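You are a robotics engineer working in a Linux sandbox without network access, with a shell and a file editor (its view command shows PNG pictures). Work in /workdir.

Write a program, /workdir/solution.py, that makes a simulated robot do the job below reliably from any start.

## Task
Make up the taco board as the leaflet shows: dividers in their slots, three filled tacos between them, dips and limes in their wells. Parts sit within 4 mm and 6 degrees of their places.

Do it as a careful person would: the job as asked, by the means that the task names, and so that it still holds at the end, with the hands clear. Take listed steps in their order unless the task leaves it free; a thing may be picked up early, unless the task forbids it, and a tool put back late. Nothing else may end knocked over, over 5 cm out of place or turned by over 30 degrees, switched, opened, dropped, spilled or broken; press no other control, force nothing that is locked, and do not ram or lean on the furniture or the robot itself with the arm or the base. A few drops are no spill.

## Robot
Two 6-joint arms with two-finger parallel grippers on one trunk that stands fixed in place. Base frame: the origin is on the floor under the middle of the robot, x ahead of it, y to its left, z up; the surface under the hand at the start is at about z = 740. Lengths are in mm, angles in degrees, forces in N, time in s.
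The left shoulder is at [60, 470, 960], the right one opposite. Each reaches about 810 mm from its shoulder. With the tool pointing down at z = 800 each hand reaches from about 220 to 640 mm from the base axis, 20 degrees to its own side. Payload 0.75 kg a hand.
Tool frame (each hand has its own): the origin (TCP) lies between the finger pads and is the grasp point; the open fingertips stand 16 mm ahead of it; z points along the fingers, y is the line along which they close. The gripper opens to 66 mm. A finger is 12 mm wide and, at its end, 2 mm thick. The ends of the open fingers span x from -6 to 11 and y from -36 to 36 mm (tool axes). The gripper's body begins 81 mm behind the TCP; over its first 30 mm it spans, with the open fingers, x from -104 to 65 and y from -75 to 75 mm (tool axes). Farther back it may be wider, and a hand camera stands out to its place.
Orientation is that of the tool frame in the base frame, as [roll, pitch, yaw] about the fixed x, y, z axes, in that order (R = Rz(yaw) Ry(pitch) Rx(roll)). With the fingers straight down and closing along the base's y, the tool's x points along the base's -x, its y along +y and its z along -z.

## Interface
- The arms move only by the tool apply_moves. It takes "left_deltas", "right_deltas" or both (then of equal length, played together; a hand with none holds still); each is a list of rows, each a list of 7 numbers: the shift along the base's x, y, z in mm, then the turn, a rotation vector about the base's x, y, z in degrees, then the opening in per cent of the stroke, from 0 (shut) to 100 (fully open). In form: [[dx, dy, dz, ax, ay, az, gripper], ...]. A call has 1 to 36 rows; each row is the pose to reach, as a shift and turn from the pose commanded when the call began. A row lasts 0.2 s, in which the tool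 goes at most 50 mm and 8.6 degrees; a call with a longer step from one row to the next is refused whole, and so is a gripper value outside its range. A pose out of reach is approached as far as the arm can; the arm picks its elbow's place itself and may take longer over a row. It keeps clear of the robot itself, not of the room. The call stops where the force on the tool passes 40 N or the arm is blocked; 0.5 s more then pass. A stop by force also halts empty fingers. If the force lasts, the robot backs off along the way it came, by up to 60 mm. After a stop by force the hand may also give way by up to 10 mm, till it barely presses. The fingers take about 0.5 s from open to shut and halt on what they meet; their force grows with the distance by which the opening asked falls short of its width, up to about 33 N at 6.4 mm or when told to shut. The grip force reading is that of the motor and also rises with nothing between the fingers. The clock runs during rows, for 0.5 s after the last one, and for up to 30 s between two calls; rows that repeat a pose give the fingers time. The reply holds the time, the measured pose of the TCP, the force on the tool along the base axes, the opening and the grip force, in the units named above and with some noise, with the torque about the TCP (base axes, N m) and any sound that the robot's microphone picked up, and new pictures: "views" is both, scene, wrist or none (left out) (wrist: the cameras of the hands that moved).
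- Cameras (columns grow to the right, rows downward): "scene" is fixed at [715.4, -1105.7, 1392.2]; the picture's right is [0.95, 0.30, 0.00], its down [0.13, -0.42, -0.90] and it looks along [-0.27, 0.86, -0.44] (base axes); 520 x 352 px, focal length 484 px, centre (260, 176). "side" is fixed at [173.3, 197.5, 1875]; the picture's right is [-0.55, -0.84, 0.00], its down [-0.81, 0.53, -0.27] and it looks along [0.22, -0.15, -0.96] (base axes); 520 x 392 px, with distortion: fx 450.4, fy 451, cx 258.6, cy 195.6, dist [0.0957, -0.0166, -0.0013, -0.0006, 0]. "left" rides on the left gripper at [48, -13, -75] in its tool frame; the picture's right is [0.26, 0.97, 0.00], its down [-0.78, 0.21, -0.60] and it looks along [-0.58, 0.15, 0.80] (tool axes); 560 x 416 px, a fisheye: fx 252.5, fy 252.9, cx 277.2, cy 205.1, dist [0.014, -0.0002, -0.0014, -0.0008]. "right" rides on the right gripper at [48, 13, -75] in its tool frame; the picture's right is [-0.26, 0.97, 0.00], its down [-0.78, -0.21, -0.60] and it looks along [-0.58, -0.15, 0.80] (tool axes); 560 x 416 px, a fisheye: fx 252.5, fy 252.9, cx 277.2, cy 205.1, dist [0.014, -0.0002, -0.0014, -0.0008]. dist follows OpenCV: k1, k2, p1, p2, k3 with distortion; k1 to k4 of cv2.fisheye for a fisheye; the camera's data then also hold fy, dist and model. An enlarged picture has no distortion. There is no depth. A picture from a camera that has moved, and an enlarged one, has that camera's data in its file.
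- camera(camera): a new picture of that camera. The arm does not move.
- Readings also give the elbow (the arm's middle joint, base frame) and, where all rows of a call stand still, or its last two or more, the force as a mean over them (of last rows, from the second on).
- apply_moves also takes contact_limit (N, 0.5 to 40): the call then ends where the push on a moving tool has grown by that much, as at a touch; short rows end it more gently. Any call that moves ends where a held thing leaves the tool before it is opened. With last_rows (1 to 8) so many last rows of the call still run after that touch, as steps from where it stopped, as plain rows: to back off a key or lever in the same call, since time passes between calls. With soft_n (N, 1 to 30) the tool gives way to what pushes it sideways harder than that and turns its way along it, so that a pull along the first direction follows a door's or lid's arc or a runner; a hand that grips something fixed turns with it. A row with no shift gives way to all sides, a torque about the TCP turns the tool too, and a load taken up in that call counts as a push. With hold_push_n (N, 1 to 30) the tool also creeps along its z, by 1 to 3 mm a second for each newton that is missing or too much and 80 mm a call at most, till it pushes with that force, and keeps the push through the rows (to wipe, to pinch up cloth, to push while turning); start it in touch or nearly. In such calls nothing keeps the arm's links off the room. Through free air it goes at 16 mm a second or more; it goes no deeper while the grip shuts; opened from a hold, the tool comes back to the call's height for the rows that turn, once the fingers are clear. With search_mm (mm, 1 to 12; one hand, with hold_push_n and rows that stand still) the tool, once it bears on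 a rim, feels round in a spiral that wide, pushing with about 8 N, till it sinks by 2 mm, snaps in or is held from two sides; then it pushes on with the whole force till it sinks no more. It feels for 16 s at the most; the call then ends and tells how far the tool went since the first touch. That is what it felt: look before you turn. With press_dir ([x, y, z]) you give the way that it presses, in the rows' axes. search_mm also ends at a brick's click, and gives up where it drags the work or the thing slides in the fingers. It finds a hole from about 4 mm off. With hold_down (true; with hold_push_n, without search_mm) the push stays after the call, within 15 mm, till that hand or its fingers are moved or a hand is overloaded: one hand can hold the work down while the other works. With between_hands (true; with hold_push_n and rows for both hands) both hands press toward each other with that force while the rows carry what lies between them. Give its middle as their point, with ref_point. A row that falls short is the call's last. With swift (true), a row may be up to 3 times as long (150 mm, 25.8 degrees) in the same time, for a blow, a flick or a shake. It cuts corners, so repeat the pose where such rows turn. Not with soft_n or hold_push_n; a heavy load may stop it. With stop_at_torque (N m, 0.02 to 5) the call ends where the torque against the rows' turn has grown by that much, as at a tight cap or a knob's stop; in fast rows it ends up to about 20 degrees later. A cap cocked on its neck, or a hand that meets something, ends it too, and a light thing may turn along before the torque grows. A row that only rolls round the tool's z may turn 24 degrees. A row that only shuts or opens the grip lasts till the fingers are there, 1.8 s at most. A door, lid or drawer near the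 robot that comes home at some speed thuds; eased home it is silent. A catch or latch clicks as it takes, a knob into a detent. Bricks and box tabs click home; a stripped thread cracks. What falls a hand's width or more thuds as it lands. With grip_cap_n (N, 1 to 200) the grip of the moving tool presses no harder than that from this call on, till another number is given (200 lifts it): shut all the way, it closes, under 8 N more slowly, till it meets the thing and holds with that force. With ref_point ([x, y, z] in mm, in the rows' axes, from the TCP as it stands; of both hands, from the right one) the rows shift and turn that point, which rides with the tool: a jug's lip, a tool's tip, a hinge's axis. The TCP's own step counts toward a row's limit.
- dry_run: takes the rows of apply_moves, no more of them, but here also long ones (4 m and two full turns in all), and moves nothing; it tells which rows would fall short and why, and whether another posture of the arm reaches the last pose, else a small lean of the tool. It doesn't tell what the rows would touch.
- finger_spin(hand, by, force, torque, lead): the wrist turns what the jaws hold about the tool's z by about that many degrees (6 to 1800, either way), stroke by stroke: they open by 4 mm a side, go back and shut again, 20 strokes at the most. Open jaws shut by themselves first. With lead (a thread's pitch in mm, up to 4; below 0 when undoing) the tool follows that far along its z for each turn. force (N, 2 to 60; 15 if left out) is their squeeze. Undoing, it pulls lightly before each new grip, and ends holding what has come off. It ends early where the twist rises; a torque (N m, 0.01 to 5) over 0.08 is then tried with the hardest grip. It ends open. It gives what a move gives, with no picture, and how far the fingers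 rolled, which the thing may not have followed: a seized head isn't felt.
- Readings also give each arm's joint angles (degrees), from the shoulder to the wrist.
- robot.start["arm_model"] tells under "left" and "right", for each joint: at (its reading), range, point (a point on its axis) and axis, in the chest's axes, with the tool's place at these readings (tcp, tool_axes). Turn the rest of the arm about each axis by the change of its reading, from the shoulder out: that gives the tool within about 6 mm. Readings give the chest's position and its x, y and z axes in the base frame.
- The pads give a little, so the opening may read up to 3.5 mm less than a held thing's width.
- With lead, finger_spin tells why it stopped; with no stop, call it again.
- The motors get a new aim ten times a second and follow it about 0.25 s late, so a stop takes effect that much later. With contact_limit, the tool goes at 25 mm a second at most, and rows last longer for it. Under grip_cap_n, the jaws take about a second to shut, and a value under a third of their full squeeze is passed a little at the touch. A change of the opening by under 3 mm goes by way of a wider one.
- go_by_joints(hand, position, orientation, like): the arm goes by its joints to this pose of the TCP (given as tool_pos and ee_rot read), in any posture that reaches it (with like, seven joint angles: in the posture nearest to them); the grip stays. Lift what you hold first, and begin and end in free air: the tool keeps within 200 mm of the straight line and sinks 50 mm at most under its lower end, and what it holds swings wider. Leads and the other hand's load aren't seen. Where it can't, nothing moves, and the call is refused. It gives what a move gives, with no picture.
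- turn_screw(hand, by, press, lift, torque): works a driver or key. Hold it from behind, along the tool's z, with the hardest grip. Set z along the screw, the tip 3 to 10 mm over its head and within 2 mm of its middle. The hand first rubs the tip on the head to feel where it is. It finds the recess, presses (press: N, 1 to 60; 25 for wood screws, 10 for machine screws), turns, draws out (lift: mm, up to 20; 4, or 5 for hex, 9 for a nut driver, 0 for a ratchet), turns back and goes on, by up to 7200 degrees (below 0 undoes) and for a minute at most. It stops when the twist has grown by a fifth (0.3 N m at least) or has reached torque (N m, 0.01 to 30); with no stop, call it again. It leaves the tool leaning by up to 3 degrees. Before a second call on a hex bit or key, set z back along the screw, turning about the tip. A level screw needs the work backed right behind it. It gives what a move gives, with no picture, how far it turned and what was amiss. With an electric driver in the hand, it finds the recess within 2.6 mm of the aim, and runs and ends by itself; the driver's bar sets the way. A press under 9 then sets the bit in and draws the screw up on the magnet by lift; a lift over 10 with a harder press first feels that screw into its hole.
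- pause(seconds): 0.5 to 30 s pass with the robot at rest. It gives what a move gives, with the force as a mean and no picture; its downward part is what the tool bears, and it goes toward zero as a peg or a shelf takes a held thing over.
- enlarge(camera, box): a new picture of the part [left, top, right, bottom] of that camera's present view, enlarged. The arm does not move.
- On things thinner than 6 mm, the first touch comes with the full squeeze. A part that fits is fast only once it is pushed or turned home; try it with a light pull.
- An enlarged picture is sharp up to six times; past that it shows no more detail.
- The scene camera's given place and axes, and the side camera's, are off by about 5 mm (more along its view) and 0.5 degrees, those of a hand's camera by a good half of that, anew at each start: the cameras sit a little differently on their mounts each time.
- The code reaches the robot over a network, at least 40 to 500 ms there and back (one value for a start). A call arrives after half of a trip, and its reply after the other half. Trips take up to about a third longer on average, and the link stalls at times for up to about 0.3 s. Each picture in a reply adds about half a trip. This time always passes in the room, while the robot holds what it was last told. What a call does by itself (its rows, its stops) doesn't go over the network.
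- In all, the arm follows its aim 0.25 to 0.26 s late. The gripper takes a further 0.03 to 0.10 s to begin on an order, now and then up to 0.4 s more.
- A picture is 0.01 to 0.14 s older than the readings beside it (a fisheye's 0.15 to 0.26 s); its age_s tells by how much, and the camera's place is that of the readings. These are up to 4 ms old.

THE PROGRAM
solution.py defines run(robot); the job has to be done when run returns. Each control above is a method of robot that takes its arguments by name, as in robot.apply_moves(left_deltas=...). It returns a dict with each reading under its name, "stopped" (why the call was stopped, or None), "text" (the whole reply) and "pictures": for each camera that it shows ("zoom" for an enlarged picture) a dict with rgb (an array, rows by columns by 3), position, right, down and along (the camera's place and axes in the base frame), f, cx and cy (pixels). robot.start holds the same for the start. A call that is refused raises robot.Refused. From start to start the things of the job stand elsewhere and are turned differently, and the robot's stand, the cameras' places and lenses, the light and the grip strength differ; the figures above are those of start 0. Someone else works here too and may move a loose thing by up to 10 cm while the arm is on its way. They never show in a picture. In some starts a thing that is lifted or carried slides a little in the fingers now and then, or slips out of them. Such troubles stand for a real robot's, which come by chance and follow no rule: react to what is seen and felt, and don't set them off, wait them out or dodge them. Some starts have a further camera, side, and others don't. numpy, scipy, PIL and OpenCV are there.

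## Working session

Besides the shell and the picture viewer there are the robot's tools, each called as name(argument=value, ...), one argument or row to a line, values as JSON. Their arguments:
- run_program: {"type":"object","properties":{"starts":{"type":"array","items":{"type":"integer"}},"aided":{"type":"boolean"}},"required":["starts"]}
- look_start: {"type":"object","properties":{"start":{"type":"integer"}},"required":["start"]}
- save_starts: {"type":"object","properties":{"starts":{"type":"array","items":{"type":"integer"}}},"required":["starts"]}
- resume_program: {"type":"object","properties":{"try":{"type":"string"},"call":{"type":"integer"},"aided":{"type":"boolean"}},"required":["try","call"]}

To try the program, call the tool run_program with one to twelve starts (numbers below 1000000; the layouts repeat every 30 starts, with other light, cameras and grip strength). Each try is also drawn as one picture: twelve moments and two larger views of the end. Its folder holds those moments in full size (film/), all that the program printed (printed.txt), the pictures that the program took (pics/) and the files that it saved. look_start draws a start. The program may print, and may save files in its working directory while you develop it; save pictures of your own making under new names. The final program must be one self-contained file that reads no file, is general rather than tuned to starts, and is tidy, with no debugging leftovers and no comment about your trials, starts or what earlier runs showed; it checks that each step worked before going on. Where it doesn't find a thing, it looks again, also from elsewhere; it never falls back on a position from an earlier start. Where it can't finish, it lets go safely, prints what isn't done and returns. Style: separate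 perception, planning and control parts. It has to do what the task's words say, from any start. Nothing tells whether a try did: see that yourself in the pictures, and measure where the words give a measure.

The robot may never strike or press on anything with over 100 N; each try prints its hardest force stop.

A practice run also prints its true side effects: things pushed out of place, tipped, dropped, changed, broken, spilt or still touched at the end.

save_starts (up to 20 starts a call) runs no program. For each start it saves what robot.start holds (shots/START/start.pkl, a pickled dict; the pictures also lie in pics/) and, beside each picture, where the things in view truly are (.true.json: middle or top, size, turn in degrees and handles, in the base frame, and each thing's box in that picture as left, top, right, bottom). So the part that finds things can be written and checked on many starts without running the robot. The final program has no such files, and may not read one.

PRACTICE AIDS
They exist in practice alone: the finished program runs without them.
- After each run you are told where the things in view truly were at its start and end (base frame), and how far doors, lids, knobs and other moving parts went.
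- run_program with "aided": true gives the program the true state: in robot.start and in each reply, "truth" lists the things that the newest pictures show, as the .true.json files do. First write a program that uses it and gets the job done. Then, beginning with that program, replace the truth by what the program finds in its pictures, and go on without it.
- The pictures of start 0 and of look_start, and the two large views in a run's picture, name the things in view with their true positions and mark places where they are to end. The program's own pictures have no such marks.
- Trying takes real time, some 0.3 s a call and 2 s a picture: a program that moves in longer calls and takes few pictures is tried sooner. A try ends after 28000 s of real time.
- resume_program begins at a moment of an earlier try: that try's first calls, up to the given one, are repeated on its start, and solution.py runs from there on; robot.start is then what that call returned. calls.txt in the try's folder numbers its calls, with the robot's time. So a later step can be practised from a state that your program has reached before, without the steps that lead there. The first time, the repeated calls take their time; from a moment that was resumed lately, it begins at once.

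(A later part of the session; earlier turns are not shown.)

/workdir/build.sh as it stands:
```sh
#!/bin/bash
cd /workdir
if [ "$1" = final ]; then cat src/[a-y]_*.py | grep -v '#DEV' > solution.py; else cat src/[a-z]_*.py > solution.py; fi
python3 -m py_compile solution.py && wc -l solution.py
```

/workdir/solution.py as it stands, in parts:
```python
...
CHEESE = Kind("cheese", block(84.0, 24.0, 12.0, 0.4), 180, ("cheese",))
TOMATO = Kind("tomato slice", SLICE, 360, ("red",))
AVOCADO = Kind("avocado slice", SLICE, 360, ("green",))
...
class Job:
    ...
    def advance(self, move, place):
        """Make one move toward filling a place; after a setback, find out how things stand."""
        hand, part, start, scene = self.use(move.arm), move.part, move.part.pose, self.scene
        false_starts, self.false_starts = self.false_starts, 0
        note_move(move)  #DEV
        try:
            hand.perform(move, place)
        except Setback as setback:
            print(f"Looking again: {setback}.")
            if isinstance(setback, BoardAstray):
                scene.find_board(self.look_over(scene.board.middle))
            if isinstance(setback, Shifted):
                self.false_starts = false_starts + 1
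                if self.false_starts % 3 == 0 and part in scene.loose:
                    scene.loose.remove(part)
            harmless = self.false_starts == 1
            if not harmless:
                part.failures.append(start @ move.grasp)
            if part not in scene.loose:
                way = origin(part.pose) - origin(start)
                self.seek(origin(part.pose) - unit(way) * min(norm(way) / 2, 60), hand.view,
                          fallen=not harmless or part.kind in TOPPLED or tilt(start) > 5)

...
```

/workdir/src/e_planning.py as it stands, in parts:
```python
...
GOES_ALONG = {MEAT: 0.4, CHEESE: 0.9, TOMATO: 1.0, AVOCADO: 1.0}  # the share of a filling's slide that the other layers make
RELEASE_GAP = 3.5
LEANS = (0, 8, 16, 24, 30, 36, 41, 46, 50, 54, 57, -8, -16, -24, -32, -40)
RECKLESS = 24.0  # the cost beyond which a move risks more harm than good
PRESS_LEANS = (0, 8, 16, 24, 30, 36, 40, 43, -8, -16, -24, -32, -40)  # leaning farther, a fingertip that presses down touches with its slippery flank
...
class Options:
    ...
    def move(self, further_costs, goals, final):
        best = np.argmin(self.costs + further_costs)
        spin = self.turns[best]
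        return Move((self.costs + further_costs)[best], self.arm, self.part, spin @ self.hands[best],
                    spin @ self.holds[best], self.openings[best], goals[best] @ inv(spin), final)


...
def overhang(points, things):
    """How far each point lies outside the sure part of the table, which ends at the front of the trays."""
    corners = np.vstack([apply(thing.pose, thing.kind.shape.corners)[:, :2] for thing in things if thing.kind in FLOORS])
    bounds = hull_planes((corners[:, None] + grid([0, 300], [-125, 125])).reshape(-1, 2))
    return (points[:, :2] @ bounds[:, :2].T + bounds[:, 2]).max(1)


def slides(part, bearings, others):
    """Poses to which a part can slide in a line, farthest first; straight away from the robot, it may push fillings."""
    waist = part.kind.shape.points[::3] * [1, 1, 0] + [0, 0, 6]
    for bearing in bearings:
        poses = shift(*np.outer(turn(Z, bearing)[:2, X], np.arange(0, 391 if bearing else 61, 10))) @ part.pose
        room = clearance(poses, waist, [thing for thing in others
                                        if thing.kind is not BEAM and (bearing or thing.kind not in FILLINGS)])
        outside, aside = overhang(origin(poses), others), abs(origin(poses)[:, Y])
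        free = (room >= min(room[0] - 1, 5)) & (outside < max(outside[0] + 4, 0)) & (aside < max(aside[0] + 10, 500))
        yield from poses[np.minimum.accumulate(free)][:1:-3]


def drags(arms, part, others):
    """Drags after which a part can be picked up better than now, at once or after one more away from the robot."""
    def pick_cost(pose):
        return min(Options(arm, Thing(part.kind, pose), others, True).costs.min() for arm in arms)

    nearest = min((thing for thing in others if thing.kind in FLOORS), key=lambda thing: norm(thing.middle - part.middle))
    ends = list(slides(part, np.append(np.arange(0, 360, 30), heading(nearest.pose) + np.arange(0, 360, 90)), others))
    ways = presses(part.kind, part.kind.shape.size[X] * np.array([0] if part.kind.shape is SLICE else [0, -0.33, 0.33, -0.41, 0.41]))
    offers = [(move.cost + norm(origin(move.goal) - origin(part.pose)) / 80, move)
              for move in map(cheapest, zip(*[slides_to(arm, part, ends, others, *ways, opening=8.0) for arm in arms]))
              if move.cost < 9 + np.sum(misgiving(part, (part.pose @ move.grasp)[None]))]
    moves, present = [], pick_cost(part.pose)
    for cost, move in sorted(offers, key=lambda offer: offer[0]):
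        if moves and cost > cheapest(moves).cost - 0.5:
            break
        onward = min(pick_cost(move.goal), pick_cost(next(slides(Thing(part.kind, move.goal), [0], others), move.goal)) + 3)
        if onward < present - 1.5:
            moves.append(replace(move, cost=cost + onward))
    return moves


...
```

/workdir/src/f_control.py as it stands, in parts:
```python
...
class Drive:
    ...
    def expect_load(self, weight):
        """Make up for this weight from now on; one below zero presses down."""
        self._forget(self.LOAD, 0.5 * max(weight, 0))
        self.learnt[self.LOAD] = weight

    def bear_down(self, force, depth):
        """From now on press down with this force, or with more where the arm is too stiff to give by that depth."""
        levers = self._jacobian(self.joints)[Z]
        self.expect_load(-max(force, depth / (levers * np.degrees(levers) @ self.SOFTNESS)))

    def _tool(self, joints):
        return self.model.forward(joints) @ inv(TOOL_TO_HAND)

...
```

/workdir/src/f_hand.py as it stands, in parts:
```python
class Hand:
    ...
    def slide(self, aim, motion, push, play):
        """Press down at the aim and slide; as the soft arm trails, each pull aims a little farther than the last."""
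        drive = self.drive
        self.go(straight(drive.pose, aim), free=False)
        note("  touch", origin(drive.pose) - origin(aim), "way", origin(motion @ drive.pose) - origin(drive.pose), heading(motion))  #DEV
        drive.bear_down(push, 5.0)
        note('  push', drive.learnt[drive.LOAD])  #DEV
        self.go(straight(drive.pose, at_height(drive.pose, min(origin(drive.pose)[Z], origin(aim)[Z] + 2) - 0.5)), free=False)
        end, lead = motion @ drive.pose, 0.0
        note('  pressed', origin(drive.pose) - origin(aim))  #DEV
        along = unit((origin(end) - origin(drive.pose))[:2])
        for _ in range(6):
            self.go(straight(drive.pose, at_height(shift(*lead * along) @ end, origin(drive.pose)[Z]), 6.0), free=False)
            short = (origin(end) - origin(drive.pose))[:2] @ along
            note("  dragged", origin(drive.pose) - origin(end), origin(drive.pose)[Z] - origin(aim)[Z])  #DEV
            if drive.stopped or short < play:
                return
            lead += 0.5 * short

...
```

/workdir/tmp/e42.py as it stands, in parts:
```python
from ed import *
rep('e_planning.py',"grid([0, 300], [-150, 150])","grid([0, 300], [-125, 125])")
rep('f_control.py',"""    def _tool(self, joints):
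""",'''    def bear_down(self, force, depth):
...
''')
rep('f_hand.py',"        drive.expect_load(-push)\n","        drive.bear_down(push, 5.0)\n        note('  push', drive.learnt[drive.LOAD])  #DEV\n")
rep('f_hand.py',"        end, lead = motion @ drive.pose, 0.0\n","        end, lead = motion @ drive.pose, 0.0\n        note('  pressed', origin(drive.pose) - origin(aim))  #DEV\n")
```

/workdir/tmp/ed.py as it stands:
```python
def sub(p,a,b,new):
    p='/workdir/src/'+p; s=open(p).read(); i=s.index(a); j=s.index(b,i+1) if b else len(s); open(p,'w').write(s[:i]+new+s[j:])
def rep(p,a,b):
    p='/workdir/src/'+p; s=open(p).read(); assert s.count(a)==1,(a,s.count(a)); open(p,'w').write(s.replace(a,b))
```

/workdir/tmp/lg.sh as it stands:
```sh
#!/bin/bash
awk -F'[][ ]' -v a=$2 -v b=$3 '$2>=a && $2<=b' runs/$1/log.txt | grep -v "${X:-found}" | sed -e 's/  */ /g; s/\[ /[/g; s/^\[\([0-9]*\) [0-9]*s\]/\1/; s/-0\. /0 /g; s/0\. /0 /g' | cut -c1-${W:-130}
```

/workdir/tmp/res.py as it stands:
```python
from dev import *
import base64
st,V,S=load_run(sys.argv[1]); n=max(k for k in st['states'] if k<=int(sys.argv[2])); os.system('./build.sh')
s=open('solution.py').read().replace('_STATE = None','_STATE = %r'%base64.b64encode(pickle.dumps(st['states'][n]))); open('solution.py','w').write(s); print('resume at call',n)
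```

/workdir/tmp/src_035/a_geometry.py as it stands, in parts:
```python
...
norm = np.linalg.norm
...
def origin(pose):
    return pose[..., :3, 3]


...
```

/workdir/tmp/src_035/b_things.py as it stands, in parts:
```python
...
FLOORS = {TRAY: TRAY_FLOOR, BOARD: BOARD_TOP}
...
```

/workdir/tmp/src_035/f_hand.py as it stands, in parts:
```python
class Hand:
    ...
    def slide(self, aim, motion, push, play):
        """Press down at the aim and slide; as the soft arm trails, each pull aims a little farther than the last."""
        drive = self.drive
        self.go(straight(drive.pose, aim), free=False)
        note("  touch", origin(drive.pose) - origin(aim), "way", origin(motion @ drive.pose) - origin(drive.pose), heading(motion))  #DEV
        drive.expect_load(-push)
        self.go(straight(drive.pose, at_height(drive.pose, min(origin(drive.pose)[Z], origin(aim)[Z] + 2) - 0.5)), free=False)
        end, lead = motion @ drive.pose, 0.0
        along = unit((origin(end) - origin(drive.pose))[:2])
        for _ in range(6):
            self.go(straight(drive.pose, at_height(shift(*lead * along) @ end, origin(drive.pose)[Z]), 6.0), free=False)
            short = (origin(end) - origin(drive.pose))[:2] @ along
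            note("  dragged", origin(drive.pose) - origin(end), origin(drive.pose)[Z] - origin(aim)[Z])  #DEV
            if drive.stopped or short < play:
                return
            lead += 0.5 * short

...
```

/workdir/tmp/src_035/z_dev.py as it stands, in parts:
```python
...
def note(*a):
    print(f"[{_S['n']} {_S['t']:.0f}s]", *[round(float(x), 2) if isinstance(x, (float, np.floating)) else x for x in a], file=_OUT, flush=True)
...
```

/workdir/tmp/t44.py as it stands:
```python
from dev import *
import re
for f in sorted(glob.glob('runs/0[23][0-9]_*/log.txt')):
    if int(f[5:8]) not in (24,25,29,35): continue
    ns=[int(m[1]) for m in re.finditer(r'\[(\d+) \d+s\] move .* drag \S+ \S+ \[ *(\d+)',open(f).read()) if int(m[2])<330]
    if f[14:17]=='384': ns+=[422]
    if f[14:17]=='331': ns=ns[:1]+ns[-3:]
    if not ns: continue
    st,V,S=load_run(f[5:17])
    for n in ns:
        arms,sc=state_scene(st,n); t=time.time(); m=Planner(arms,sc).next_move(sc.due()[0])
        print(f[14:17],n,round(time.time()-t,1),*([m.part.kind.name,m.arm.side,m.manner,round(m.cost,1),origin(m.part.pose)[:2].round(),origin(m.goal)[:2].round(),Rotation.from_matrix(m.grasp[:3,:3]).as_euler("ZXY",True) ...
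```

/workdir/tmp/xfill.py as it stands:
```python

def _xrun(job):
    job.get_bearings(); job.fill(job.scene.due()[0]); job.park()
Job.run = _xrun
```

```bash
cd /workdir; X='settle\|tray\|board board\|fallen\|opened\|near\|shell\|layer' W=110 tmp/lg.sh '037_*335' 390 460 | sed 's/tomato slice //; s/Looking again: //' | tr '\n' '|'; python3 tmp/res.py '035_*331' 263; cat tmp/xfill.py >> solution.py
```

```text
398 move right drag 2.56 8.0 [301.1 -305.8 740 ] [292. -126. 740.] [135. 0 0.] [0 0 12.2]|399 #281 locate [1.7 2.7 0 0 0 0.2] 0.21 0.45 1.0|399 PRINT the is not where it was expected.|402 found [302.7 -302.1 740 ] 115.88 0.0 1.06|414 found lime [339.5 -464.8 740 ] 0.0 0.0 1.33|414 found upturned lime [409. -368.8 756. ] -1.79 28.33 0.99|414 found salsa dip [630.2 -391. 744. ] 0.0 0.0 0.88|414 found [310.7 -301.8 740 ] 116.75 0.0 0.8|414 found cream dip [532.7 -363.7 744. ] 5.15 0.0 0.73|415 move right drag 2.66 8.0 [310.7 -301.8 740 ] [310.7 -121.8 740 ] [-105. 0 8.] [1.6 6.1 13.1]|416 #283 locate [3.7 5.9 0.2 0 0 -0.5] 0.51 0.79 1.0|416 gauged [-0.5 -0.2 2.3] 0.62|419 touch [-1.8 -0.9 -0.6] way [7.4 179.6 0 ] 0.0|419 push [-6.4]|420 pressed [-2.8 -1.7 -4.8]|422 dragged [0.4 -6.5 -3. ] -7.73|423 dragged [1. -2.7 -3.9] -8.66|424 #284 locate [-4.3 2.9 -0.1 0 0 -9.8] 0.36 0.83 0.96|424 move right carry-final 6.99 39.0 [310 -127. 740.] [537.6 20.3 799.4] [180 0 40.] [1.9 0 6.3]|425 #286 locate [-3.4 -2.3 0 0 0 -0.8] 0.43 0.92 0.94|425 PRINT the stands otherwise than expected.|425 move right carry 3.42 39.0 [313.2 -129.6 740 ] [431.9 -27.8 764.6] [0 0 0.] [0 0 4.]|427 #288 locate [3.1 2.1 -6.3 0 0 0.6] 0.62 0.88 1.0|427 gauged [0 0 -6.7] 0.62|429 #289 locate [1.1 -0.2 0.2 0 0 0.1] 0.47 0.76 1.0|429 gauged [0 -0.3 0.2] 0.49|430 at grasp [0.8 1.1 3.7] [-0.2 -0.2 0.1]|431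 stalled 35.4|434 gripped 19.7 [1.3 -2. 7.9]|436 carried [1.3 -0.1 1.4] 19.7|436 #290 held-slid [-1.9 0.7 3.9 0 -1.8 -0.9] 0.67 0.89 0.6|439 #291 locate [-0.1 -1.1 -0.2 0 0 0 ] 0.57 0.9 1.0|440 move left carry-final 2.38 39.0 [430.2 -30.3 764.6] [537.6 20.3 799.4] [0 0 -30.] [1.5 0 5.7]|441 #292 locate [0.7 -3.4 -4.5 0 0 0.1] 0.45 0.81 0.78|441 gauged [3.5 -1.3 -7.7] 0.51|443 #293 locate [0.3 0.3 0.1 0 0 0.2] 0.53 0.92 0.73|443 gauged [-2.7 1. 0.8] 0.45|445 at grasp [0.4 -0.8 5. ] [-0.1 -0.3 0 ]|446 #294 locate [2.7 0.2 -7. 0 0 -0.5] 0.5 0.81 0.76|446 PRINT the fingers missed the tomato slice.|446 move left carry-final 3.69 39.0 [432.8 -34.9 764.6] [537.6 20.3 799.4] [180 0 32.] [1.6 0 5.8|448 #295 locate [-2.5 -0.3 -0.3 0 0 1.8] 0.41 0.92 1.0|448 gauged [-0.4 -0.2 -4.7] 0.59|450 #296 locate [0.1 0.3 -0.2 0 0 -0.8] 0.52 0.94 1.0|450 gauged [0 0 -1.4] 0.61|451 at grasp [1.4 0.3 1. ] [-0.3 0.3 0.3]|452 gripped 18.0 [-3.3 -0.9 -0.4]|454 #297 locate [2. -1.1 0 0 0 -0.2] 0.36 0.91 1.0|454 PRINT the fingers missed the tomato slice.|454 move left carry-final 5.08 39.0 [431.6 -35.9 764.6] [537.6 20.3 799.4] [0 0 -30.] [1.5 0 5.7]|456 #298 locate [-1.7 2.7 0 0 0 8.2] 0.31 0.67 1.0|456 PRINT the stands otherwise than expected.|456 move left carry-final 4.86 39.0 [431.4 -32.8 764.6] [537.6 20.3 799.4] [0 0 -30.] [1.5 0 5.7]|457 #299 locate [-1.1 -1. 0 0 0 0.7] 0.22 0.51 1.0|457 gauged [2.5 -0.7 -1.9] 0.28|459 #300 locate [-6.5 -2.4 0.1 0 0 -6.7] 0.36 0.78 0.82|459 PRINT the stands otherwise than expected.|459 move left carry-final 5.93 39.0 [425.6 -34. 764.6] [537.6 20.3 799.4] [0 0 -50.] [2.3 0 7. ]|460 #301 locate [3.8 0.4 -3.9 0 0 -0.4] 0.48 0.73 0.78|460 gauged [6.8 -2.3 -7.7] 0.58|2426 solution.py
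resume at call 262
```

```bash
cd /workdir/tmp; export OMP_NUM_THREADS=1; cat > e43.py <<'E'
from ed import *
sub('f_control.py',"    def bear_down(","    def _tool(","")
rep('f_hand.py',"        drive.bear_down(push, 5.0)\n        note('  push', drive.learnt[drive.LOAD])  #DEV\n","        drive.expect_load(-push)\n")
rep('f_hand.py',"""        \"\"\"Slide a part that is hard to grasp to a better spot, or tip it over.\"\"\"""","""        \"\"\"Slide a part that is hard to grasp to a better spot, or tip it over; a slice bears only a light touch.\"\"\"""")
rep('e_planning.py',"outside < max(outside[0] + 4, 0)","outside < max(outside[0] + 3, TABLE_MARGIN)")
rep('e_planning.py',"RELEASE_GAP = 3.5\n","RELEASE_GAP = 3.5\nTABLE_MARGIN = 24.0  # how far before the trays a part's middle is still safe from the table's edge\n")
rep('e_planning.py',"""How far each point lies outside the sure part of the table, which ends at the front of the trays.""","""How far each point lies before the trays, or farther beside them than the table surely reaches.""")
rep('e_planning.py',"""    offers = [(move.cost + norm(origin(move.goal) - origin(part.pose)) / 80, move)
""","""    offers = [(move.cost + way_cost(origin(move.goal)), move)
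""")
rep('e_planning.py',"""    nearest = min((thing for thing in others if thing.kind in FLOORS), key""","""    def way_cost(end):
        return norm(end - origin(part.pose)) / 80 + max(overhang(end[None], others)[0], 0) / 20

    nearest = min((thing for thing in others if thing.kind in FLOORS), key""")
E
python3 e43.py; cd ..; sed -i "s/if int(f\[5:8\]) not in (24,25,29,35)/if f[14:17] not in sys.argv[1:] or int(f[5:8])>35/" tmp/t44.py; (timeout 100 python3 tmp/t44.py 335 384 305 309 & timeout 100 python3 tmp/t44.py 301; wait); ./build.sh; rm -rf tmp/src_038; cp -r src tmp/src_038
```

```text
305 319 9.5 tomato slice right drag 3.6 [ 302. -304.] [ 300. -124.] [-75.   0.   0.] [18. 20.]
301 255 18.2 tomato slice right drag 8.2 [ 196. -259.] [ 196. -459.] [120.   0.  32.] [27. 29.]
309 274 9.7 avocado slice right drag 3.1 [ 314. -286.] [ 316. -436.] [-75.   0.   8.] [13. 13.]
335 398 8.3 tomato slice right drag 3.5 [ 301. -306.] [ 298. -126.] [135.   0.   0.] [18. 20.]
301 266 14.5 tomato slice right drag 6.1 [ 194. -311.] [ 194. -341.] [120.   0.  24.] [25. 25.]
384 336 10.0 tomato slice right drag 2.6 [ 306. -245.] [ 306. -335.] [105.   0.   8.] [17. 17.]
384 422 0.1 salsa dip right carry 4.6 [ 577. -285.] [621.  33.] [-30.   0. -54.] [-153. -297.]
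301 273 11.3 tomato slice right drag 4.1 [ 195. -333.] [ 247. -363.] [120.   0.  24.] [ 24. -27.]
2424 solution.py
```

run_program(
  starts=[414,365,339,389,361,357,346,394,338,377,344,350],
)

```text
start 414: the program ran to its end; ended at 1431 s after 402 calls; force stops 0; side effects: none; picture: runs/038_start414/film.png
truly, at the start (base frame, mm): taco board middle [553.0, 147.0, 752.0], turned -89.0 degrees; taco divider middle [409.0, 568.0, 766.0], turned -90.0 degrees; taco divider middle [409.0, 508.0, 766.0], turned -90.0 degrees; taco divider middle [409.0, 448.0, 766.0], turned -90.0 degrees; taco divider middle [409.0, 388.0, 766.0], turned -90.0 degrees; stand-up shell middle [377.0, 670.0, 770.0], turned -68.0 degrees; taco meat portion middle [602.0, -112.0, 754.0], turned 4.0 degrees; cheese stick middle [479.0, -78.0, 750.0], turned -90.0 degrees; tomato slice middle [333.0, 213.0, 746.0], turned 111.0 degrees; stand-up shell middle [569.0, 478.0, 774.0], turned -90.0 degrees; taco meat portion middle [745.0, -230.0, 750.0], turned -152.0 degrees; cheese stick middle [331.0, 107.0, 746.0], turned -21.0 degrees; avocado slice middle [379.0, -134.0, 750.0], turned -90.0 degrees; stand-up shell middle [553.0, 401.0, 774.0], turned -102.0 degrees; taco meat portion middle [538.0, -166.0, 754.0], turned 16.0 degrees; cheese stick middle [443.0, -195.0, 750.0], turned 105.0 degrees
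truly, at the end (base frame, mm): taco board middle [555.0, 146.0, 752.0], turned -89.0 degrees; taco divider middle [585.0, 283.0, 776.0], turned -89.0 degrees; taco divider middle [588.0, 147.0, 776.0], turned -88.0 degrees; taco divider middle [589.0, 79.0, 776.0], turned 91.0 degrees; taco divider middle [586.0, 215.0, 776.0], turned -89.0 degrees; stand-up shell middle [589.0, 112.0, 794.0], turned -88.0 degrees; taco meat portion middle [588.0, 182.0, 777.0], turned 91.0 degrees; cheese stick middle [588.0, 112.0, 793.0], turned 92.0 degrees; tomato slice middle [584.0, 250.0, 805.0], turned -90.0 degrees; stand-up shell middle [586.0, 181.0, 794.0], turned -89.0 degrees; taco meat portion middle [588.0, 110.0, 777.0], turned 92.0 degrees; cheese stick middle [585.0, 250.0, 793.0], turned 90.0 degrees; avocado slice middle [587.0, 182.0, 805.0], turned -90.0 degrees; stand-up shell middle [585.0, 249.0, 794.0], turned -88.0 degrees; taco meat portion middle [584.0, 250.0, 777.0], turned 92.0 degrees; cheese stick middle [587.0, 181.0, 793.0], turned -87.0 degrees

start 365: the program ran to its end; ended at 1398 s after 405 calls; force stops 0; side effects: none; picture: runs/038_start365/film.png
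truly, at the start (base frame, mm): taco board middle [505.0, 59.0, 752.0], turned -88.0 degrees; taco divider middle [409.0, 468.0, 766.0], turned -90.0 degrees; taco divider middle [409.0, 408.0, 766.0], turned -90.0 degrees; taco divider middle [434.0, 349.0, 766.0], turned -81.0 degrees; taco divider middle [409.0, 288.0, 766.0], turned -90.0 degrees; stand-up shell middle [569.0, 463.0, 774.0], turned -90.0 degrees; taco meat portion middle [758.0, -281.0, 750.0], turned 166.0 degrees; cheese stick middle [604.0, -187.0, 750.0], turned -114.0 degrees; tomato slice middle [368.0, -213.0, 750.0], turned 179.0 degrees; stand-up shell middle [569.0, 378.0, 774.0], turned -90.0 degrees; taco meat portion middle [442.0, -482.0, 750.0], turned 81.0 degrees; cheese stick middle [463.0, -203.0, 750.0], turned -23.0 degrees; avocado slice middle [335.0, 176.0, 746.0], turned -174.0 degrees; stand-up shell middle [561.0, 299.0, 774.0], turned -75.0 degrees; taco meat portion middle [597.0, -290.0, 754.0], turned -90.0 degrees; cheese stick middle [479.0, -290.0, 750.0], turned -90.0 degrees
truly, at the end (base frame, mm): taco board middle [505.0, 59.0, 752.0], turned -88.0 degrees; taco divider middle [534.0, 195.0, 776.0], turned -88.0 degrees; taco divider middle [540.0, -9.0, 776.0], turned 92.0 degrees; taco divider middle [536.0, 127.0, 776.0], turned -88.0 degrees; taco divider middle [539.0, 59.0, 776.0], turned -88.0 degrees; stand-up shell middle [538.0, 162.0, 794.0], turned -89.0 degrees; taco meat portion middle [541.0, 25.0, 777.0], turned 90.0 degrees; cheese stick middle [538.0, 24.0, 793.0], turned -87.0 degrees; tomato slice middle [535.0, 162.0, 805.0], turned -88.0 degrees; stand-up shell middle [538.0, 94.0, 794.0], turned -88.0 degrees; taco meat portion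 middle [536.0, 163.0, 777.0], turned -89.0 degrees; cheese stick middle [537.0, 94.0, 793.0], turned 94.0 degrees; avocado slice middle [537.0, 95.0, 805.0], turned -89.0 degrees; stand-up shell middle [540.0, 25.0, 794.0], turned -88.0 degrees; taco meat portion middle [538.0, 94.0, 777.0], turned 90.0 degrees; cheese stick middle [536.0, 161.0, 793.0], turned 89.0 degrees

start 339: the program ran to its end; ended at 1838 s after 465 calls; force stops 0; side effects: none; picture: runs/038_start339/film.png
truly, at the start (base frame, mm): taco board middle [513.0, 43.0, 752.0], turned -92.0 degrees; taco divider middle [433.0, 468.0, 766.0], turned -145.0 degrees; taco divider middle [409.0, 408.0, 766.0], turned -90.0 degrees; taco divider middle [409.0, 348.0, 766.0], turned -90.0 degrees; taco divider middle [409.0, 288.0, 766.0], turned -90.0 degrees; stand-up shell middle [569.0, 463.0, 774.0], turned -90.0 degrees; taco meat portion middle [597.0, -178.0, 754.0], turned -90.0 degrees; cheese stick middle [497.0, -191.0, 750.0], turned -137.0 degrees; tomato slice middle [335.0, -99.0, 746.0], turned -24.0 degrees; stand-up shell middle [569.0, 378.0, 774.0], turned -90.0 degrees; taco meat portion middle [597.0, -234.0, 754.0], turned -90.0 degrees; cheese stick middle [388.0, -477.0, 746.0], turned -132.0 degrees; avocado slice middle [311.0, -289.0, 746.0], turned 7.0 degrees; stand-up shell middle [332.0, 124.0, 770.0], turned 19.0 degrees; taco meat portion middle [597.0, -290.0, 754.0], turned -90.0 degrees; cheese stick middle [479.0, -290.0, 750.0], turned -90.0 degrees
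truly, at the end (base frame, mm): taco board middle [516.0, 42.0, 752.0], turned -93.0 degrees; taco divider middle [549.0, 40.0, 776.0], turned -93.0 degrees; taco divider middle [544.0, -28.0, 776.0], turned 87.0 degrees; taco divider middle [552.0, 107.0, 776.0], turned -93.0 degrees; taco divider middle [556.0, 176.0, 776.0], turned -93.0 degrees; stand-up shell middle [554.0, 141.0, 794.0], turned -93.0 degrees; taco meat portion middle [547.0, 6.0, 777.0], turned -93.0 degrees; cheese stick middle [547.0, 4.0, 793.0], turned 87.0 degrees; tomato slice middle [549.0, 6.0, 805.0], turned -94.0 degrees; stand-up shell middle [553.0, 74.0, 794.0], turned -93.0 degrees; taco meat portion middle [550.0, 72.0, 777.0], turned 86.0 degrees; cheese stick middle [553.0, 75.0, 793.0], turned 87.0 degrees; avocado slice middle [551.0, 73.0, 805.0], turned -93.0 degrees; stand-up shell middle [549.0, 6.0, 794.0], turned 87.0 degrees; taco meat portion middle [555.0, 143.0, 777.0], turned 87.0 degrees; cheese stick middle [554.0, 142.0, 793.0], turned 88.0 degrees

start 389: the program ran to its end; ended at 1340 s after 348 calls; force stops 0; side effects: tb topping1 on the floor; picture: runs/038_start389/film.png
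truly, at the start (base frame, mm): taco board middle [468.0, 159.0, 752.0], turned -89.0 degrees; taco divider middle [359.0, 568.0, 766.0], turned -90.0 degrees; taco divider middle [359.0, 508.0, 766.0], turned -90.0 degrees; taco divider middle [359.0, 448.0, 766.0], turned -90.0 degrees; taco divider middle [359.0, 388.0, 766.0], turned -90.0 degrees; stand-up shell middle [418.0, 688.0, 770.0], turned 72.0 degrees; taco meat portion middle [547.0, -78.0, 754.0], turned -90.0 degrees; cheese stick middle [696.0, -154.0, 746.0], turned -107.0 degrees; tomato slice middle [284.0, 262.0, 746.0], turned 168.0 degrees; stand-up shell middle [601.0, 424.0, 774.0], turned 0.0 degrees; taco meat portion middle [547.0, -134.0, 754.0], turned -90.0 degrees; cheese stick middle [398.0, -86.0, 750.0], turned 162.0 degrees; avocado slice middle [243.0, -338.0, 746.0], turned -168.0 degrees; stand-up shell middle [490.0, 406.0, 774.0], turned 85.0 degrees; taco meat portion middle [547.0, -190.0, 754.0], turned -90.0 degrees; cheese stick middle [460.0, -126.0, 750.0], turned -5.0 degrees
truly, at the end (base frame, mm): taco board middle [470.0, 159.0, 752.0], turned -90.0 degrees; taco divider middle [502.0, 158.0, 776.0], turned -90.0 degrees; taco divider middle [502.0, 227.0, 776.0], turned -90.0 degrees; taco divider middle [501.0, 295.0, 776.0], turned -90.0 degrees; taco divider middle [502.0, 90.0, 776.0], turned -90.0 degrees; stand-up shell middle [502.0, 193.0, 794.0], turned 91.0 degrees; taco meat portion middle [502.0, 123.0, 777.0], turned -89.0 degrees; cheese stick middle [502.0, 125.0, 793.0], turned -89.0 degrees; tomato slice middle [501.0, 261.0, 805.0], turned -89.0 degrees; stand-up shell middle [503.0, 123.0, 794.0], turned 91.0 degrees; taco meat portion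 middle [500.0, 260.0, 777.0], turned -89.0 degrees; cheese stick middle [502.0, 260.0, 793.0], turned -89.0 degrees; avocado slice middle [369.0, -67.0, 12.0], turned -131.0 degrees; stand-up shell middle [501.0, 259.0, 794.0], turned 91.0 degrees; taco meat portion middle [500.0, 192.0, 777.0], turned -89.0 degrees; cheese stick middle [504.0, 193.0, 793.0], turned 93.0 degrees

start 361: the program ran to its end; ended at 1330 s after 368 calls; force stops 0; side effects: none; picture: runs/038_start361/film.png
truly, at the start (base frame, mm): taco board middle [388.0, 161.0, 752.0], turned -91.0 degrees; taco divider middle [309.0, 568.0, 766.0], turned -90.0 degrees; taco divider middle [318.0, 510.0, 766.0], turned 83.0 degrees; taco divider middle [309.0, 448.0, 766.0], turned -90.0 degrees; taco divider middle [309.0, 388.0, 766.0], turned -90.0 degrees; stand-up shell middle [311.0, 662.0, 770.0], turned 99.0 degrees; taco meat portion middle [553.0, 126.0, 750.0], turned 175.0 degrees; cheese stick middle [217.0, 18.0, 746.0], turned 147.0 degrees; tomato slice middle [239.0, 266.0, 746.0], turned 17.0 degrees; stand-up shell middle [469.0, 478.0, 774.0], turned -90.0 degrees; taco meat portion middle [497.0, -134.0, 754.0], turned -90.0 degrees; cheese stick middle [379.0, -134.0, 750.0], turned -90.0 degrees; avocado slice middle [284.0, -95.0, 750.0], turned -154.0 degrees; stand-up shell middle [469.0, 393.0, 774.0], turned -90.0 degrees; taco meat portion middle [535.0, -233.0, 754.0], turned -26.0 degrees; cheese stick middle [379.0, -190.0, 750.0], turned -90.0 degrees
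truly, at the end (base frame, mm): taco board middle [388.0, 161.0, 752.0], turned -91.0 degrees; taco divider middle [420.0, 92.0, 776.0], turned -91.0 degrees; taco divider middle [421.0, 160.0, 776.0], turned 89.0 degrees; taco divider middle [422.0, 228.0, 776.0], turned -91.0 degrees; taco divider middle [423.0, 296.0, 776.0], turned -91.0 degrees; stand-up shell middle [420.0, 126.0, 794.0], turned 90.0 degrees; taco meat portion middle [422.0, 262.0, 777.0], turned -92.0 degrees; cheese stick middle [424.0, 261.0, 793.0], turned -88.0 degrees; tomato slice middle [422.0, 263.0, 805.0], turned -90.0 degrees; stand-up shell middle [422.0, 263.0, 794.0], turned -90.0 degrees; taco meat portion middle [419.0, 127.0, 777.0], turned -91.0 degrees; cheese stick middle [422.0, 194.0, 793.0], turned -91.0 degrees; avocado slice middle [422.0, 193.0, 805.0], turned -92.0 degrees; stand-up shell middle [423.0, 194.0, 794.0], turned -91.0 degrees; taco meat portion middle [422.0, 193.0, 777.0], turned -91.0 degrees; cheese stick middle [421.0, 125.0, 793.0], turned -92.0 degrees

start 357: the program ran to its end; ended at 1228 s after 352 calls; force stops 0; side effects: none; picture: runs/038_start357/film.png
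truly, at the start (base frame, mm): taco board middle [415.0, 148.0, 752.0], turned -93.0 degrees; taco divider middle [309.0, 568.0, 766.0], turned -90.0 degrees; taco divider middle [309.0, 508.0, 766.0], turned -90.0 degrees; taco divider middle [295.0, 444.0, 766.0], turned 144.0 degrees; taco divider middle [309.0, 388.0, 766.0], turned -90.0 degrees; stand-up shell middle [469.0, 563.0, 774.0], turned -90.0 degrees; taco meat portion middle [473.0, -232.0, 754.0], turned 94.0 degrees; cheese stick middle [234.0, 152.0, 746.0], turned -113.0 degrees; tomato slice middle [237.0, 76.0, 746.0], turned -104.0 degrees; stand-up shell middle [479.0, 462.0, 774.0], turned 94.0 degrees; taco meat portion middle [497.0, -134.0, 754.0], turned -90.0 degrees; cheese stick middle [238.0, -5.0, 746.0], turned 83.0 degrees; avocado slice middle [396.0, -198.0, 750.0], turned -180.0 degrees; stand-up shell middle [469.0, 393.0, 774.0], turned -90.0 degrees; taco meat portion middle [497.0, -190.0, 754.0], turned -90.0 degrees; cheese stick middle [198.0, -170.0, 746.0], turned -178.0 degrees
truly, at the end (base frame, mm): taco board middle [415.0, 148.0, 752.0], turned -93.0 degrees; taco divider middle [456.0, 282.0, 776.0], turned -94.0 degrees; taco divider middle [447.0, 146.0, 776.0], turned -93.0 degrees; taco divider middle [443.0, 78.0, 776.0], turned 87.0 degrees; taco divider middle [451.0, 214.0, 776.0], turned -93.0 degrees; stand-up shell middle [446.0, 111.0, 794.0], turned -93.0 degrees; taco meat portion middle [449.0, 181.0, 777.0], turned 87.0 degrees; cheese stick middle [454.0, 248.0, 793.0], turned -93.0 degrees; tomato slice middle [452.0, 249.0, 805.0], turned -93.0 degrees; stand-up shell middle [450.0, 179.0, 794.0], turned 87.0 degrees; taco meat portion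 middle [453.0, 248.0, 777.0], turned -94.0 degrees; cheese stick middle [448.0, 180.0, 793.0], turned 87.0 degrees; avocado slice middle [449.0, 180.0, 805.0], turned -94.0 degrees; stand-up shell middle [453.0, 249.0, 794.0], turned -93.0 degrees; taco meat portion middle [445.0, 113.0, 777.0], turned -93.0 degrees; cheese stick middle [446.0, 112.0, 793.0], turned -95.0 degrees

start 346: the program ran to its end; ended at 1466 s after 361 calls; force stops 0; side effects: none; picture: runs/038_start346/film.png
truly, at the start (base frame, mm): taco board middle [485.0, 56.0, 752.0], turned -90.0 degrees; taco divider middle [359.0, 468.0, 766.0], turned -90.0 degrees; taco divider middle [359.0, 408.0, 766.0], turned -90.0 degrees; taco divider middle [359.0, 348.0, 766.0], turned -90.0 degrees; taco divider middle [347.0, 281.0, 766.0], turned 147.0 degrees; stand-up shell middle [395.0, 576.0, 770.0], turned -85.0 degrees; taco meat portion middle [728.0, -314.0, 750.0], turned -135.0 degrees; cheese stick middle [429.0, -178.0, 750.0], turned -90.0 degrees; tomato slice middle [297.0, -207.0, 750.0], turned -168.0 degrees; stand-up shell middle [516.0, 410.0, 774.0], turned 4.0 degrees; taco meat portion middle [547.0, -234.0, 754.0], turned -90.0 degrees; cheese stick middle [278.0, 124.0, 746.0], turned 131.0 degrees; avocado slice middle [275.0, -59.0, 746.0], turned -165.0 degrees; stand-up shell middle [519.0, 293.0, 774.0], turned -90.0 degrees; taco meat portion middle [429.0, -250.0, 754.0], turned -88.0 degrees; cheese stick middle [429.0, -290.0, 750.0], turned -90.0 degrees
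truly, at the end (base frame, mm): taco board middle [485.0, 56.0, 752.0], turned -90.0 degrees; taco divider middle [518.0, 192.0, 776.0], turned -90.0 degrees; taco divider middle [517.0, 124.0, 776.0], turned -90.0 degrees; taco divider middle [518.0, -12.0, 776.0], turned 90.0 degrees; taco divider middle [518.0, 56.0, 776.0], turned -90.0 degrees; stand-up shell middle [519.0, 90.0, 794.0], turned -90.0 degrees; taco meat portion middle [518.0, 23.0, 777.0], turned 91.0 degrees; cheese stick middle [517.0, 21.0, 793.0], turned -88.0 degrees; tomato slice middle [519.0, 24.0, 805.0], turned -90.0 degrees; stand-up shell middle [519.0, 22.0, 794.0], turned 91.0 degrees; taco meat portion middle [518.0, 89.0, 777.0], turned 89.0 degrees; cheese stick middle [518.0, 157.0, 793.0], turned -89.0 degrees; avocado slice middle [517.0, 89.0, 805.0], turned -90.0 degrees; stand-up shell middle [519.0, 156.0, 794.0], turned -90.0 degrees; taco meat portion middle [518.0, 157.0, 777.0], turned 90.0 degrees; cheese stick middle [518.0, 89.0, 793.0], turned 91.0 degrees

start 394: the program ran to its end; ended at 1447 s after 387 calls; force stops 0; side effects: none; picture: runs/038_start394/film.png
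truly, at the start (base frame, mm): taco board middle [507.0, 212.0, 752.0], turned -90.0 degrees; taco divider middle [409.0, 618.0, 766.0], turned -90.0 degrees; taco divider middle [409.0, 558.0, 766.0], turned -90.0 degrees; taco divider middle [409.0, 498.0, 766.0], turned -90.0 degrees; taco divider middle [409.0, 438.0, 766.0], turned -90.0 degrees; stand-up shell middle [569.0, 613.0, 774.0], turned -90.0 degrees; taco meat portion middle [658.0, 62.0, 750.0], turned -179.0 degrees; cheese stick middle [479.0, -28.0, 750.0], turned -90.0 degrees; tomato slice middle [339.0, 144.0, 746.0], turned -168.0 degrees; stand-up shell middle [569.0, 528.0, 774.0], turned -90.0 degrees; taco meat portion middle [614.0, -40.0, 754.0], turned 61.0 degrees; cheese stick middle [479.0, -84.0, 750.0], turned -90.0 degrees; avocado slice middle [379.0, -84.0, 750.0], turned -90.0 degrees; stand-up shell middle [569.0, 443.0, 774.0], turned -90.0 degrees; taco meat portion middle [597.0, -140.0, 754.0], turned -90.0 degrees; cheese stick middle [479.0, -140.0, 750.0], turned -90.0 degrees
truly, at the end (base frame, mm): taco board middle [507.0, 212.0, 752.0], turned -90.0 degrees; taco divider middle [540.0, 144.0, 776.0], turned -90.0 degrees; taco divider middle [540.0, 212.0, 776.0], turned -90.0 degrees; taco divider middle [540.0, 348.0, 776.0], turned -90.0 degrees; taco divider middle [539.0, 280.0, 776.0], turned -90.0 degrees; stand-up shell middle [541.0, 178.0, 794.0], turned -89.0 degrees; taco meat portion middle [540.0, 178.0, 777.0], turned -89.0 degrees; cheese stick middle [541.0, 314.0, 793.0], turned -90.0 degrees; tomato slice middle [539.0, 314.0, 805.0], turned -90.0 degrees; stand-up shell middle [540.0, 246.0, 794.0], turned -89.0 degrees; taco meat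 portion middle [539.0, 248.0, 777.0], turned 91.0 degrees; cheese stick middle [541.0, 178.0, 793.0], turned -89.0 degrees; avocado slice middle [538.0, 246.0, 805.0], turned -89.0 degrees; stand-up shell middle [541.0, 314.0, 794.0], turned -90.0 degrees; taco meat portion middle [540.0, 313.0, 777.0], turned -91.0 degrees; cheese stick middle [540.0, 245.0, 793.0], turned -89.0 degrees

start 338: the program ran to its end; ended at 1171 s after 299 calls; force stops 0; side effects: none; picture: runs/038_start338/film.png
truly, at the start (base frame, mm): taco board middle [410.0, 5.0, 752.0], turned -89.0 degrees; taco divider middle [299.0, 403.0, 766.0], turned 74.0 degrees; taco divider middle [309.0, 358.0, 766.0], turned -90.0 degrees; taco divider middle [309.0, 298.0, 766.0], turned -90.0 degrees; taco divider middle [323.0, 245.0, 766.0], turned 94.0 degrees; stand-up shell middle [469.0, 413.0, 774.0], turned -90.0 degrees; taco meat portion middle [502.0, -224.0, 754.0], turned -91.0 degrees; cheese stick middle [269.0, -300.0, 750.0], turned 163.0 degrees; tomato slice middle [260.0, 56.0, 746.0], turned -19.0 degrees; stand-up shell middle [469.0, 328.0, 774.0], turned -90.0 degrees; taco meat portion middle [502.0, -280.0, 754.0], turned -91.0 degrees; cheese stick middle [384.0, -278.0, 750.0], turned -91.0 degrees; avocado slice middle [245.0, -59.0, 746.0], turned -93.0 degrees; stand-up shell middle [469.0, 243.0, 774.0], turned -90.0 degrees; taco meat portion middle [501.0, -336.0, 754.0], turned -91.0 degrees; cheese stick middle [383.0, -334.0, 750.0], turned -91.0 degrees
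truly, at the end (base frame, mm): taco board middle [411.0, 5.0, 752.0], turned -90.0 degrees; taco divider middle [443.0, 141.0, 776.0], turned 90.0 degrees; taco divider middle [443.0, 72.0, 776.0], turned -90.0 degrees; taco divider middle [445.0, -64.0, 776.0], turned -90.0 degrees; taco divider middle [444.0, 5.0, 776.0], turned 90.0 degrees; stand-up shell middle [444.0, 107.0, 794.0], turned -89.0 degrees; taco meat portion middle [442.0, 38.0, 777.0], turned -89.0 degrees; cheese stick middle [443.0, 39.0, 793.0], turned 93.0 degrees; tomato slice middle [443.0, 107.0, 805.0], turned -89.0 degrees; stand-up shell middle [443.0, 39.0, 794.0], turned -89.0 degrees; taco meat portion middle [444.0, -30.0, 777.0], turned -89.0 degrees; cheese stick middle [443.0, 108.0, 793.0], turned 91.0 degrees; avocado slice middle [443.0, 39.0, 805.0], turned -89.0 degrees; stand-up shell middle [443.0, -29.0, 794.0], turned -89.0 degrees; taco meat portion middle [443.0, 107.0, 777.0], turned 89.0 degrees; cheese stick middle [444.0, -30.0, 793.0], turned -89.0 degrees

start 377: the program ran to its end; ended at 1396 s after 399 calls; force stops 0; side effects: none; picture: runs/038_start377/film.png
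truly, at the start (base frame, mm): taco board middle [539.0, -3.0, 752.0], turned -85.0 degrees; taco divider middle [400.0, 412.0, 766.0], turned -90.0 degrees; taco divider middle [415.0, 354.0, 766.0], turned 76.0 degrees; taco divider middle [399.0, 292.0, 766.0], turned -90.0 degrees; taco divider middle [399.0, 232.0, 766.0], turned -90.0 degrees; stand-up shell middle [560.0, 406.0, 774.0], turned -90.0 degrees; taco meat portion middle [777.0, -339.0, 750.0], turned 116.0 degrees; cheese stick middle [353.0, -144.0, 746.0], turned 100.0 degrees; tomato slice middle [468.0, -516.0, 746.0], turned 82.0 degrees; stand-up shell middle [559.0, 321.0, 774.0], turned -90.0 degrees; taco meat portion middle [597.0, -284.0, 754.0], turned -90.0 degrees; cheese stick middle [479.0, -284.0, 750.0], turned -90.0 degrees; avocado slice middle [629.0, -403.0, 750.0], turned -8.0 degrees; stand-up shell middle [559.0, 236.0, 774.0], turned -90.0 degrees; taco meat portion middle [597.0, -340.0, 754.0], turned -90.0 degrees; cheese stick middle [479.0, -340.0, 750.0], turned -90.0 degrees
truly, at the end (base frame, mm): taco board middle [540.0, -3.0, 752.0], turned -85.0 degrees; taco divider middle [572.0, -1.0, 776.0], turned 95.0 degrees; taco divider middle [562.0, 136.0, 776.0], turned 95.0 degrees; taco divider middle [578.0, -68.0, 776.0], turned 95.0 degrees; taco divider middle [567.0, 68.0, 776.0], turned -85.0 degrees; stand-up shell middle [565.0, 102.0, 794.0], turned -85.0 degrees; taco meat portion middle [576.0, -37.0, 777.0], turned 95.0 degrees; cheese stick middle [572.0, 35.0, 793.0], turned -85.0 degrees; tomato slice middle [564.0, 101.0, 805.0], turned -85.0 degrees; stand-up shell middle [576.0, -36.0, 794.0], turned 95.0 degrees; taco meat portion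 middle [568.0, 34.0, 777.0], turned 94.0 degrees; cheese stick middle [577.0, -36.0, 793.0], turned -85.0 degrees; avocado slice middle [571.0, 35.0, 805.0], turned -85.0 degrees; stand-up shell middle [571.0, 35.0, 794.0], turned -84.0 degrees; taco meat portion middle [564.0, 102.0, 777.0], turned 97.0 degrees; cheese stick middle [565.0, 100.0, 793.0], turned 92.0 degrees

start 344: the program ran to its end; ended at 1251 s after 335 calls; force stops 0; side effects: none; picture: runs/038_start344/film.png
truly, at the start (base frame, mm): taco board middle [390.0, 111.0, 752.0], turned 168.0 degrees; taco divider middle [336.0, 501.0, 766.0], turned -105.0 degrees; taco divider middle [302.0, 443.0, 766.0], turned -91.0 degrees; taco divider middle [300.0, 383.0, 766.0], turned -91.0 degrees; taco divider middle [317.0, 323.0, 766.0], turned 92.0 degrees; stand-up shell middle [463.0, 495.0, 774.0], turned -91.0 degrees; taco meat portion middle [497.0, -128.0, 754.0], turned -90.0 degrees; cheese stick middle [379.0, -128.0, 750.0], turned -90.0 degrees; tomato slice middle [279.0, -128.0, 750.0], turned -90.0 degrees; stand-up shell middle [493.0, 405.0, 774.0], turned 101.0 degrees; taco meat portion middle [497.0, -184.0, 754.0], turned -90.0 degrees; cheese stick middle [379.0, -184.0, 750.0], turned -90.0 degrees; avocado slice middle [544.0, -326.0, 750.0], turned 70.0 degrees; stand-up shell middle [459.0, 325.0, 774.0], turned -91.0 degrees; taco meat portion middle [497.0, -240.0, 754.0], turned -90.0 degrees; cheese stick middle [379.0, -240.0, 750.0], turned -90.0 degrees
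truly, at the end (base frame, mm): taco board middle [391.0, 110.0, 752.0], turned 168.0 degrees; taco divider middle [451.0, 64.0, 776.0], turned 168.0 degrees; taco divider middle [317.0, 92.0, 776.0], turned 168.0 degrees; taco divider middle [384.0, 78.0, 776.0], turned 168.0 degrees; taco divider middle [518.0, 49.0, 776.0], turned -12.0 degrees; stand-up shell middle [482.0, 57.0, 794.0], turned 168.0 degrees; taco meat portion middle [483.0, 56.0, 777.0], turned -12.0 degrees; cheese stick middle [484.0, 58.0, 793.0], turned -12.0 degrees; tomato slice middle [483.0, 56.0, 805.0], turned 167.0 degrees; stand-up shell middle [352.0, 84.0, 794.0], turned -12.0 degrees; taco meat portion middle [418.0, 72.0, 777.0], turned -11.0 degrees; cheese stick middle [417.0, 72.0, 793.0], turned -12.0 degrees; avocado slice middle [417.0, 71.0, 805.0], turned 169.0 degrees; stand-up shell middle [417.0, 71.0, 794.0], turned 169.0 degrees; taco meat portion middle [353.0, 85.0, 777.0], turned -12.0 degrees; cheese stick middle [351.0, 84.0, 793.0], turned -13.0 degrees

start 350: the program ran to its end; ended at 1344 s after 379 calls; force stops 0; side effects: none; picture: runs/038_start350/film.png
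truly, at the start (base frame, mm): taco board middle [472.0, 196.0, 752.0], turned -90.0 degrees; taco divider middle [359.0, 618.0, 766.0], turned -90.0 degrees; taco divider middle [359.0, 558.0, 766.0], turned -90.0 degrees; taco divider middle [359.0, 498.0, 766.0], turned -90.0 degrees; taco divider middle [341.0, 421.0, 766.0], turned 62.0 degrees; stand-up shell middle [519.0, 613.0, 774.0], turned -90.0 degrees; taco meat portion middle [292.0, 105.0, 750.0], turned -151.0 degrees; cheese stick middle [429.0, -28.0, 750.0], turned -90.0 degrees; tomato slice middle [420.0, -145.0, 750.0], turned 111.0 degrees; stand-up shell middle [519.0, 528.0, 774.0], turned -90.0 degrees; taco meat portion middle [555.0, -40.0, 754.0], turned -145.0 degrees; cheese stick middle [429.0, -84.0, 750.0], turned -90.0 degrees; avocado slice middle [249.0, -30.0, 746.0], turned 173.0 degrees; stand-up shell middle [519.0, 443.0, 774.0], turned -90.0 degrees; taco meat portion middle [575.0, -174.0, 754.0], turned 172.0 degrees; cheese stick middle [437.0, -325.0, 746.0], turned 146.0 degrees
truly, at the end (base frame, mm): taco board middle [472.0, 195.0, 752.0], turned -90.0 degrees; taco divider middle [505.0, 195.0, 776.0], turned -90.0 degrees; taco divider middle [506.0, 263.0, 776.0], turned -90.0 degrees; taco divider middle [506.0, 331.0, 776.0], turned -90.0 degrees; taco divider middle [504.0, 127.0, 776.0], turned 90.0 degrees; stand-up shell middle [505.0, 161.0, 794.0], turned -90.0 degrees; taco meat portion middle [508.0, 297.0, 777.0], turned -90.0 degrees; cheese stick middle [506.0, 299.0, 793.0], turned -90.0 degrees; tomato slice middle [505.0, 297.0, 805.0], turned -90.0 degrees; stand-up shell middle [506.0, 297.0, 794.0], turned -90.0 degrees; taco meat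 portion middle [505.0, 231.0, 777.0], turned -91.0 degrees; cheese stick middle [505.0, 230.0, 793.0], turned 90.0 degrees; avocado slice middle [505.0, 230.0, 805.0], turned -91.0 degrees; stand-up shell middle [505.0, 229.0, 794.0], turned -91.0 degrees; taco meat portion middle [505.0, 161.0, 777.0], turned 89.0 degrees; cheese stick middle [506.0, 161.0, 793.0], turned -90.0 degrees
```

```bash
cd /workdir; cat > tmp/ov.sh <<'E'
#!/bin/bash
for d in runs/$1_*; do f=$d/log.txt; [ -f $f ] || f=$d/printed.txt; echo "${d:14} $(grep -E 'PRINT|!!|^[A-Z]' $f | grep -v 'left the tool' | sed -E 's/^\[([0-9]+) [0-9]+s\] +/\1 /; s/(PRINT )?(Looking again: )?(the )?//; s/PRINT (Looking again: )?(the )?//; s/stands otherwise than expected./SH/; s/is not where it was expected./LOST/; s/slipped out of the fingers./SLIP/; s/ slice//' | cut -c1-60 | head -30 | tr '\n' '|')"; done
E
chmod +x tmp/ov.sh; tmp/ov.sh 038
```

```text
338 185 cheese SLIP|299 The taco board is made up.|
339 291 avocado LOST|301 avocado LOST|313 avocado LOST|318 avocado SH|322 avocado SH|328 avocado SH|339 avocado SH|465 The taco board is made up.|
344 305 cream dip LOST|311 cream dip LOST|335 The taco board is made up.|
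346 74 shell SH|165 meat SH|166 meat SH|284 !! left hand out of reach, approached as far as the arm |285 fingers missed the tomato.|361 The taco board is made up.|
350 108 meat SLIP|112 meat LOST|159 meat SLIP|239 tomato SH|379 The taco board is made up.|
357 352 The taco board is made up.|
361 235 avocado SH|257 tomato LOST|268 tomato LOST|368 The taco board is made up.|
365 132 meat SH|187 !! right hand out of reach, approached as far as the arm|188 fingers missed the meat.|217 cheese SH|278 tomato SH|373 salsa dip SH|388 cream dip SH|405 The taco board is made up.|
377 399 The taco board is made up.|
389 263 avocado SLIP|268 avocado on its side LOST|284 no avocado is in sight and in reach.|297 no avocado is in sight and in reach.|310 no avocado is in sight and in reach.|348 Not in place: avocado, lime, lime, salsa dip, cream dip.|
394 184 cheese SH|217 cheese SH|249 tomato SH|260 tomato SH|281 lime SH|329 salsa dip SH|346 cream dip LOST|352 cream dip LOST|358 cream dip LOST|372 cream dip SH|387 The taco board is made up.|
414 160 !! right hand out of reach, approached as far as the arm|303 a shell is no longer in its place.|358 salsa dip LOST|402 The taco board is made up.|
```

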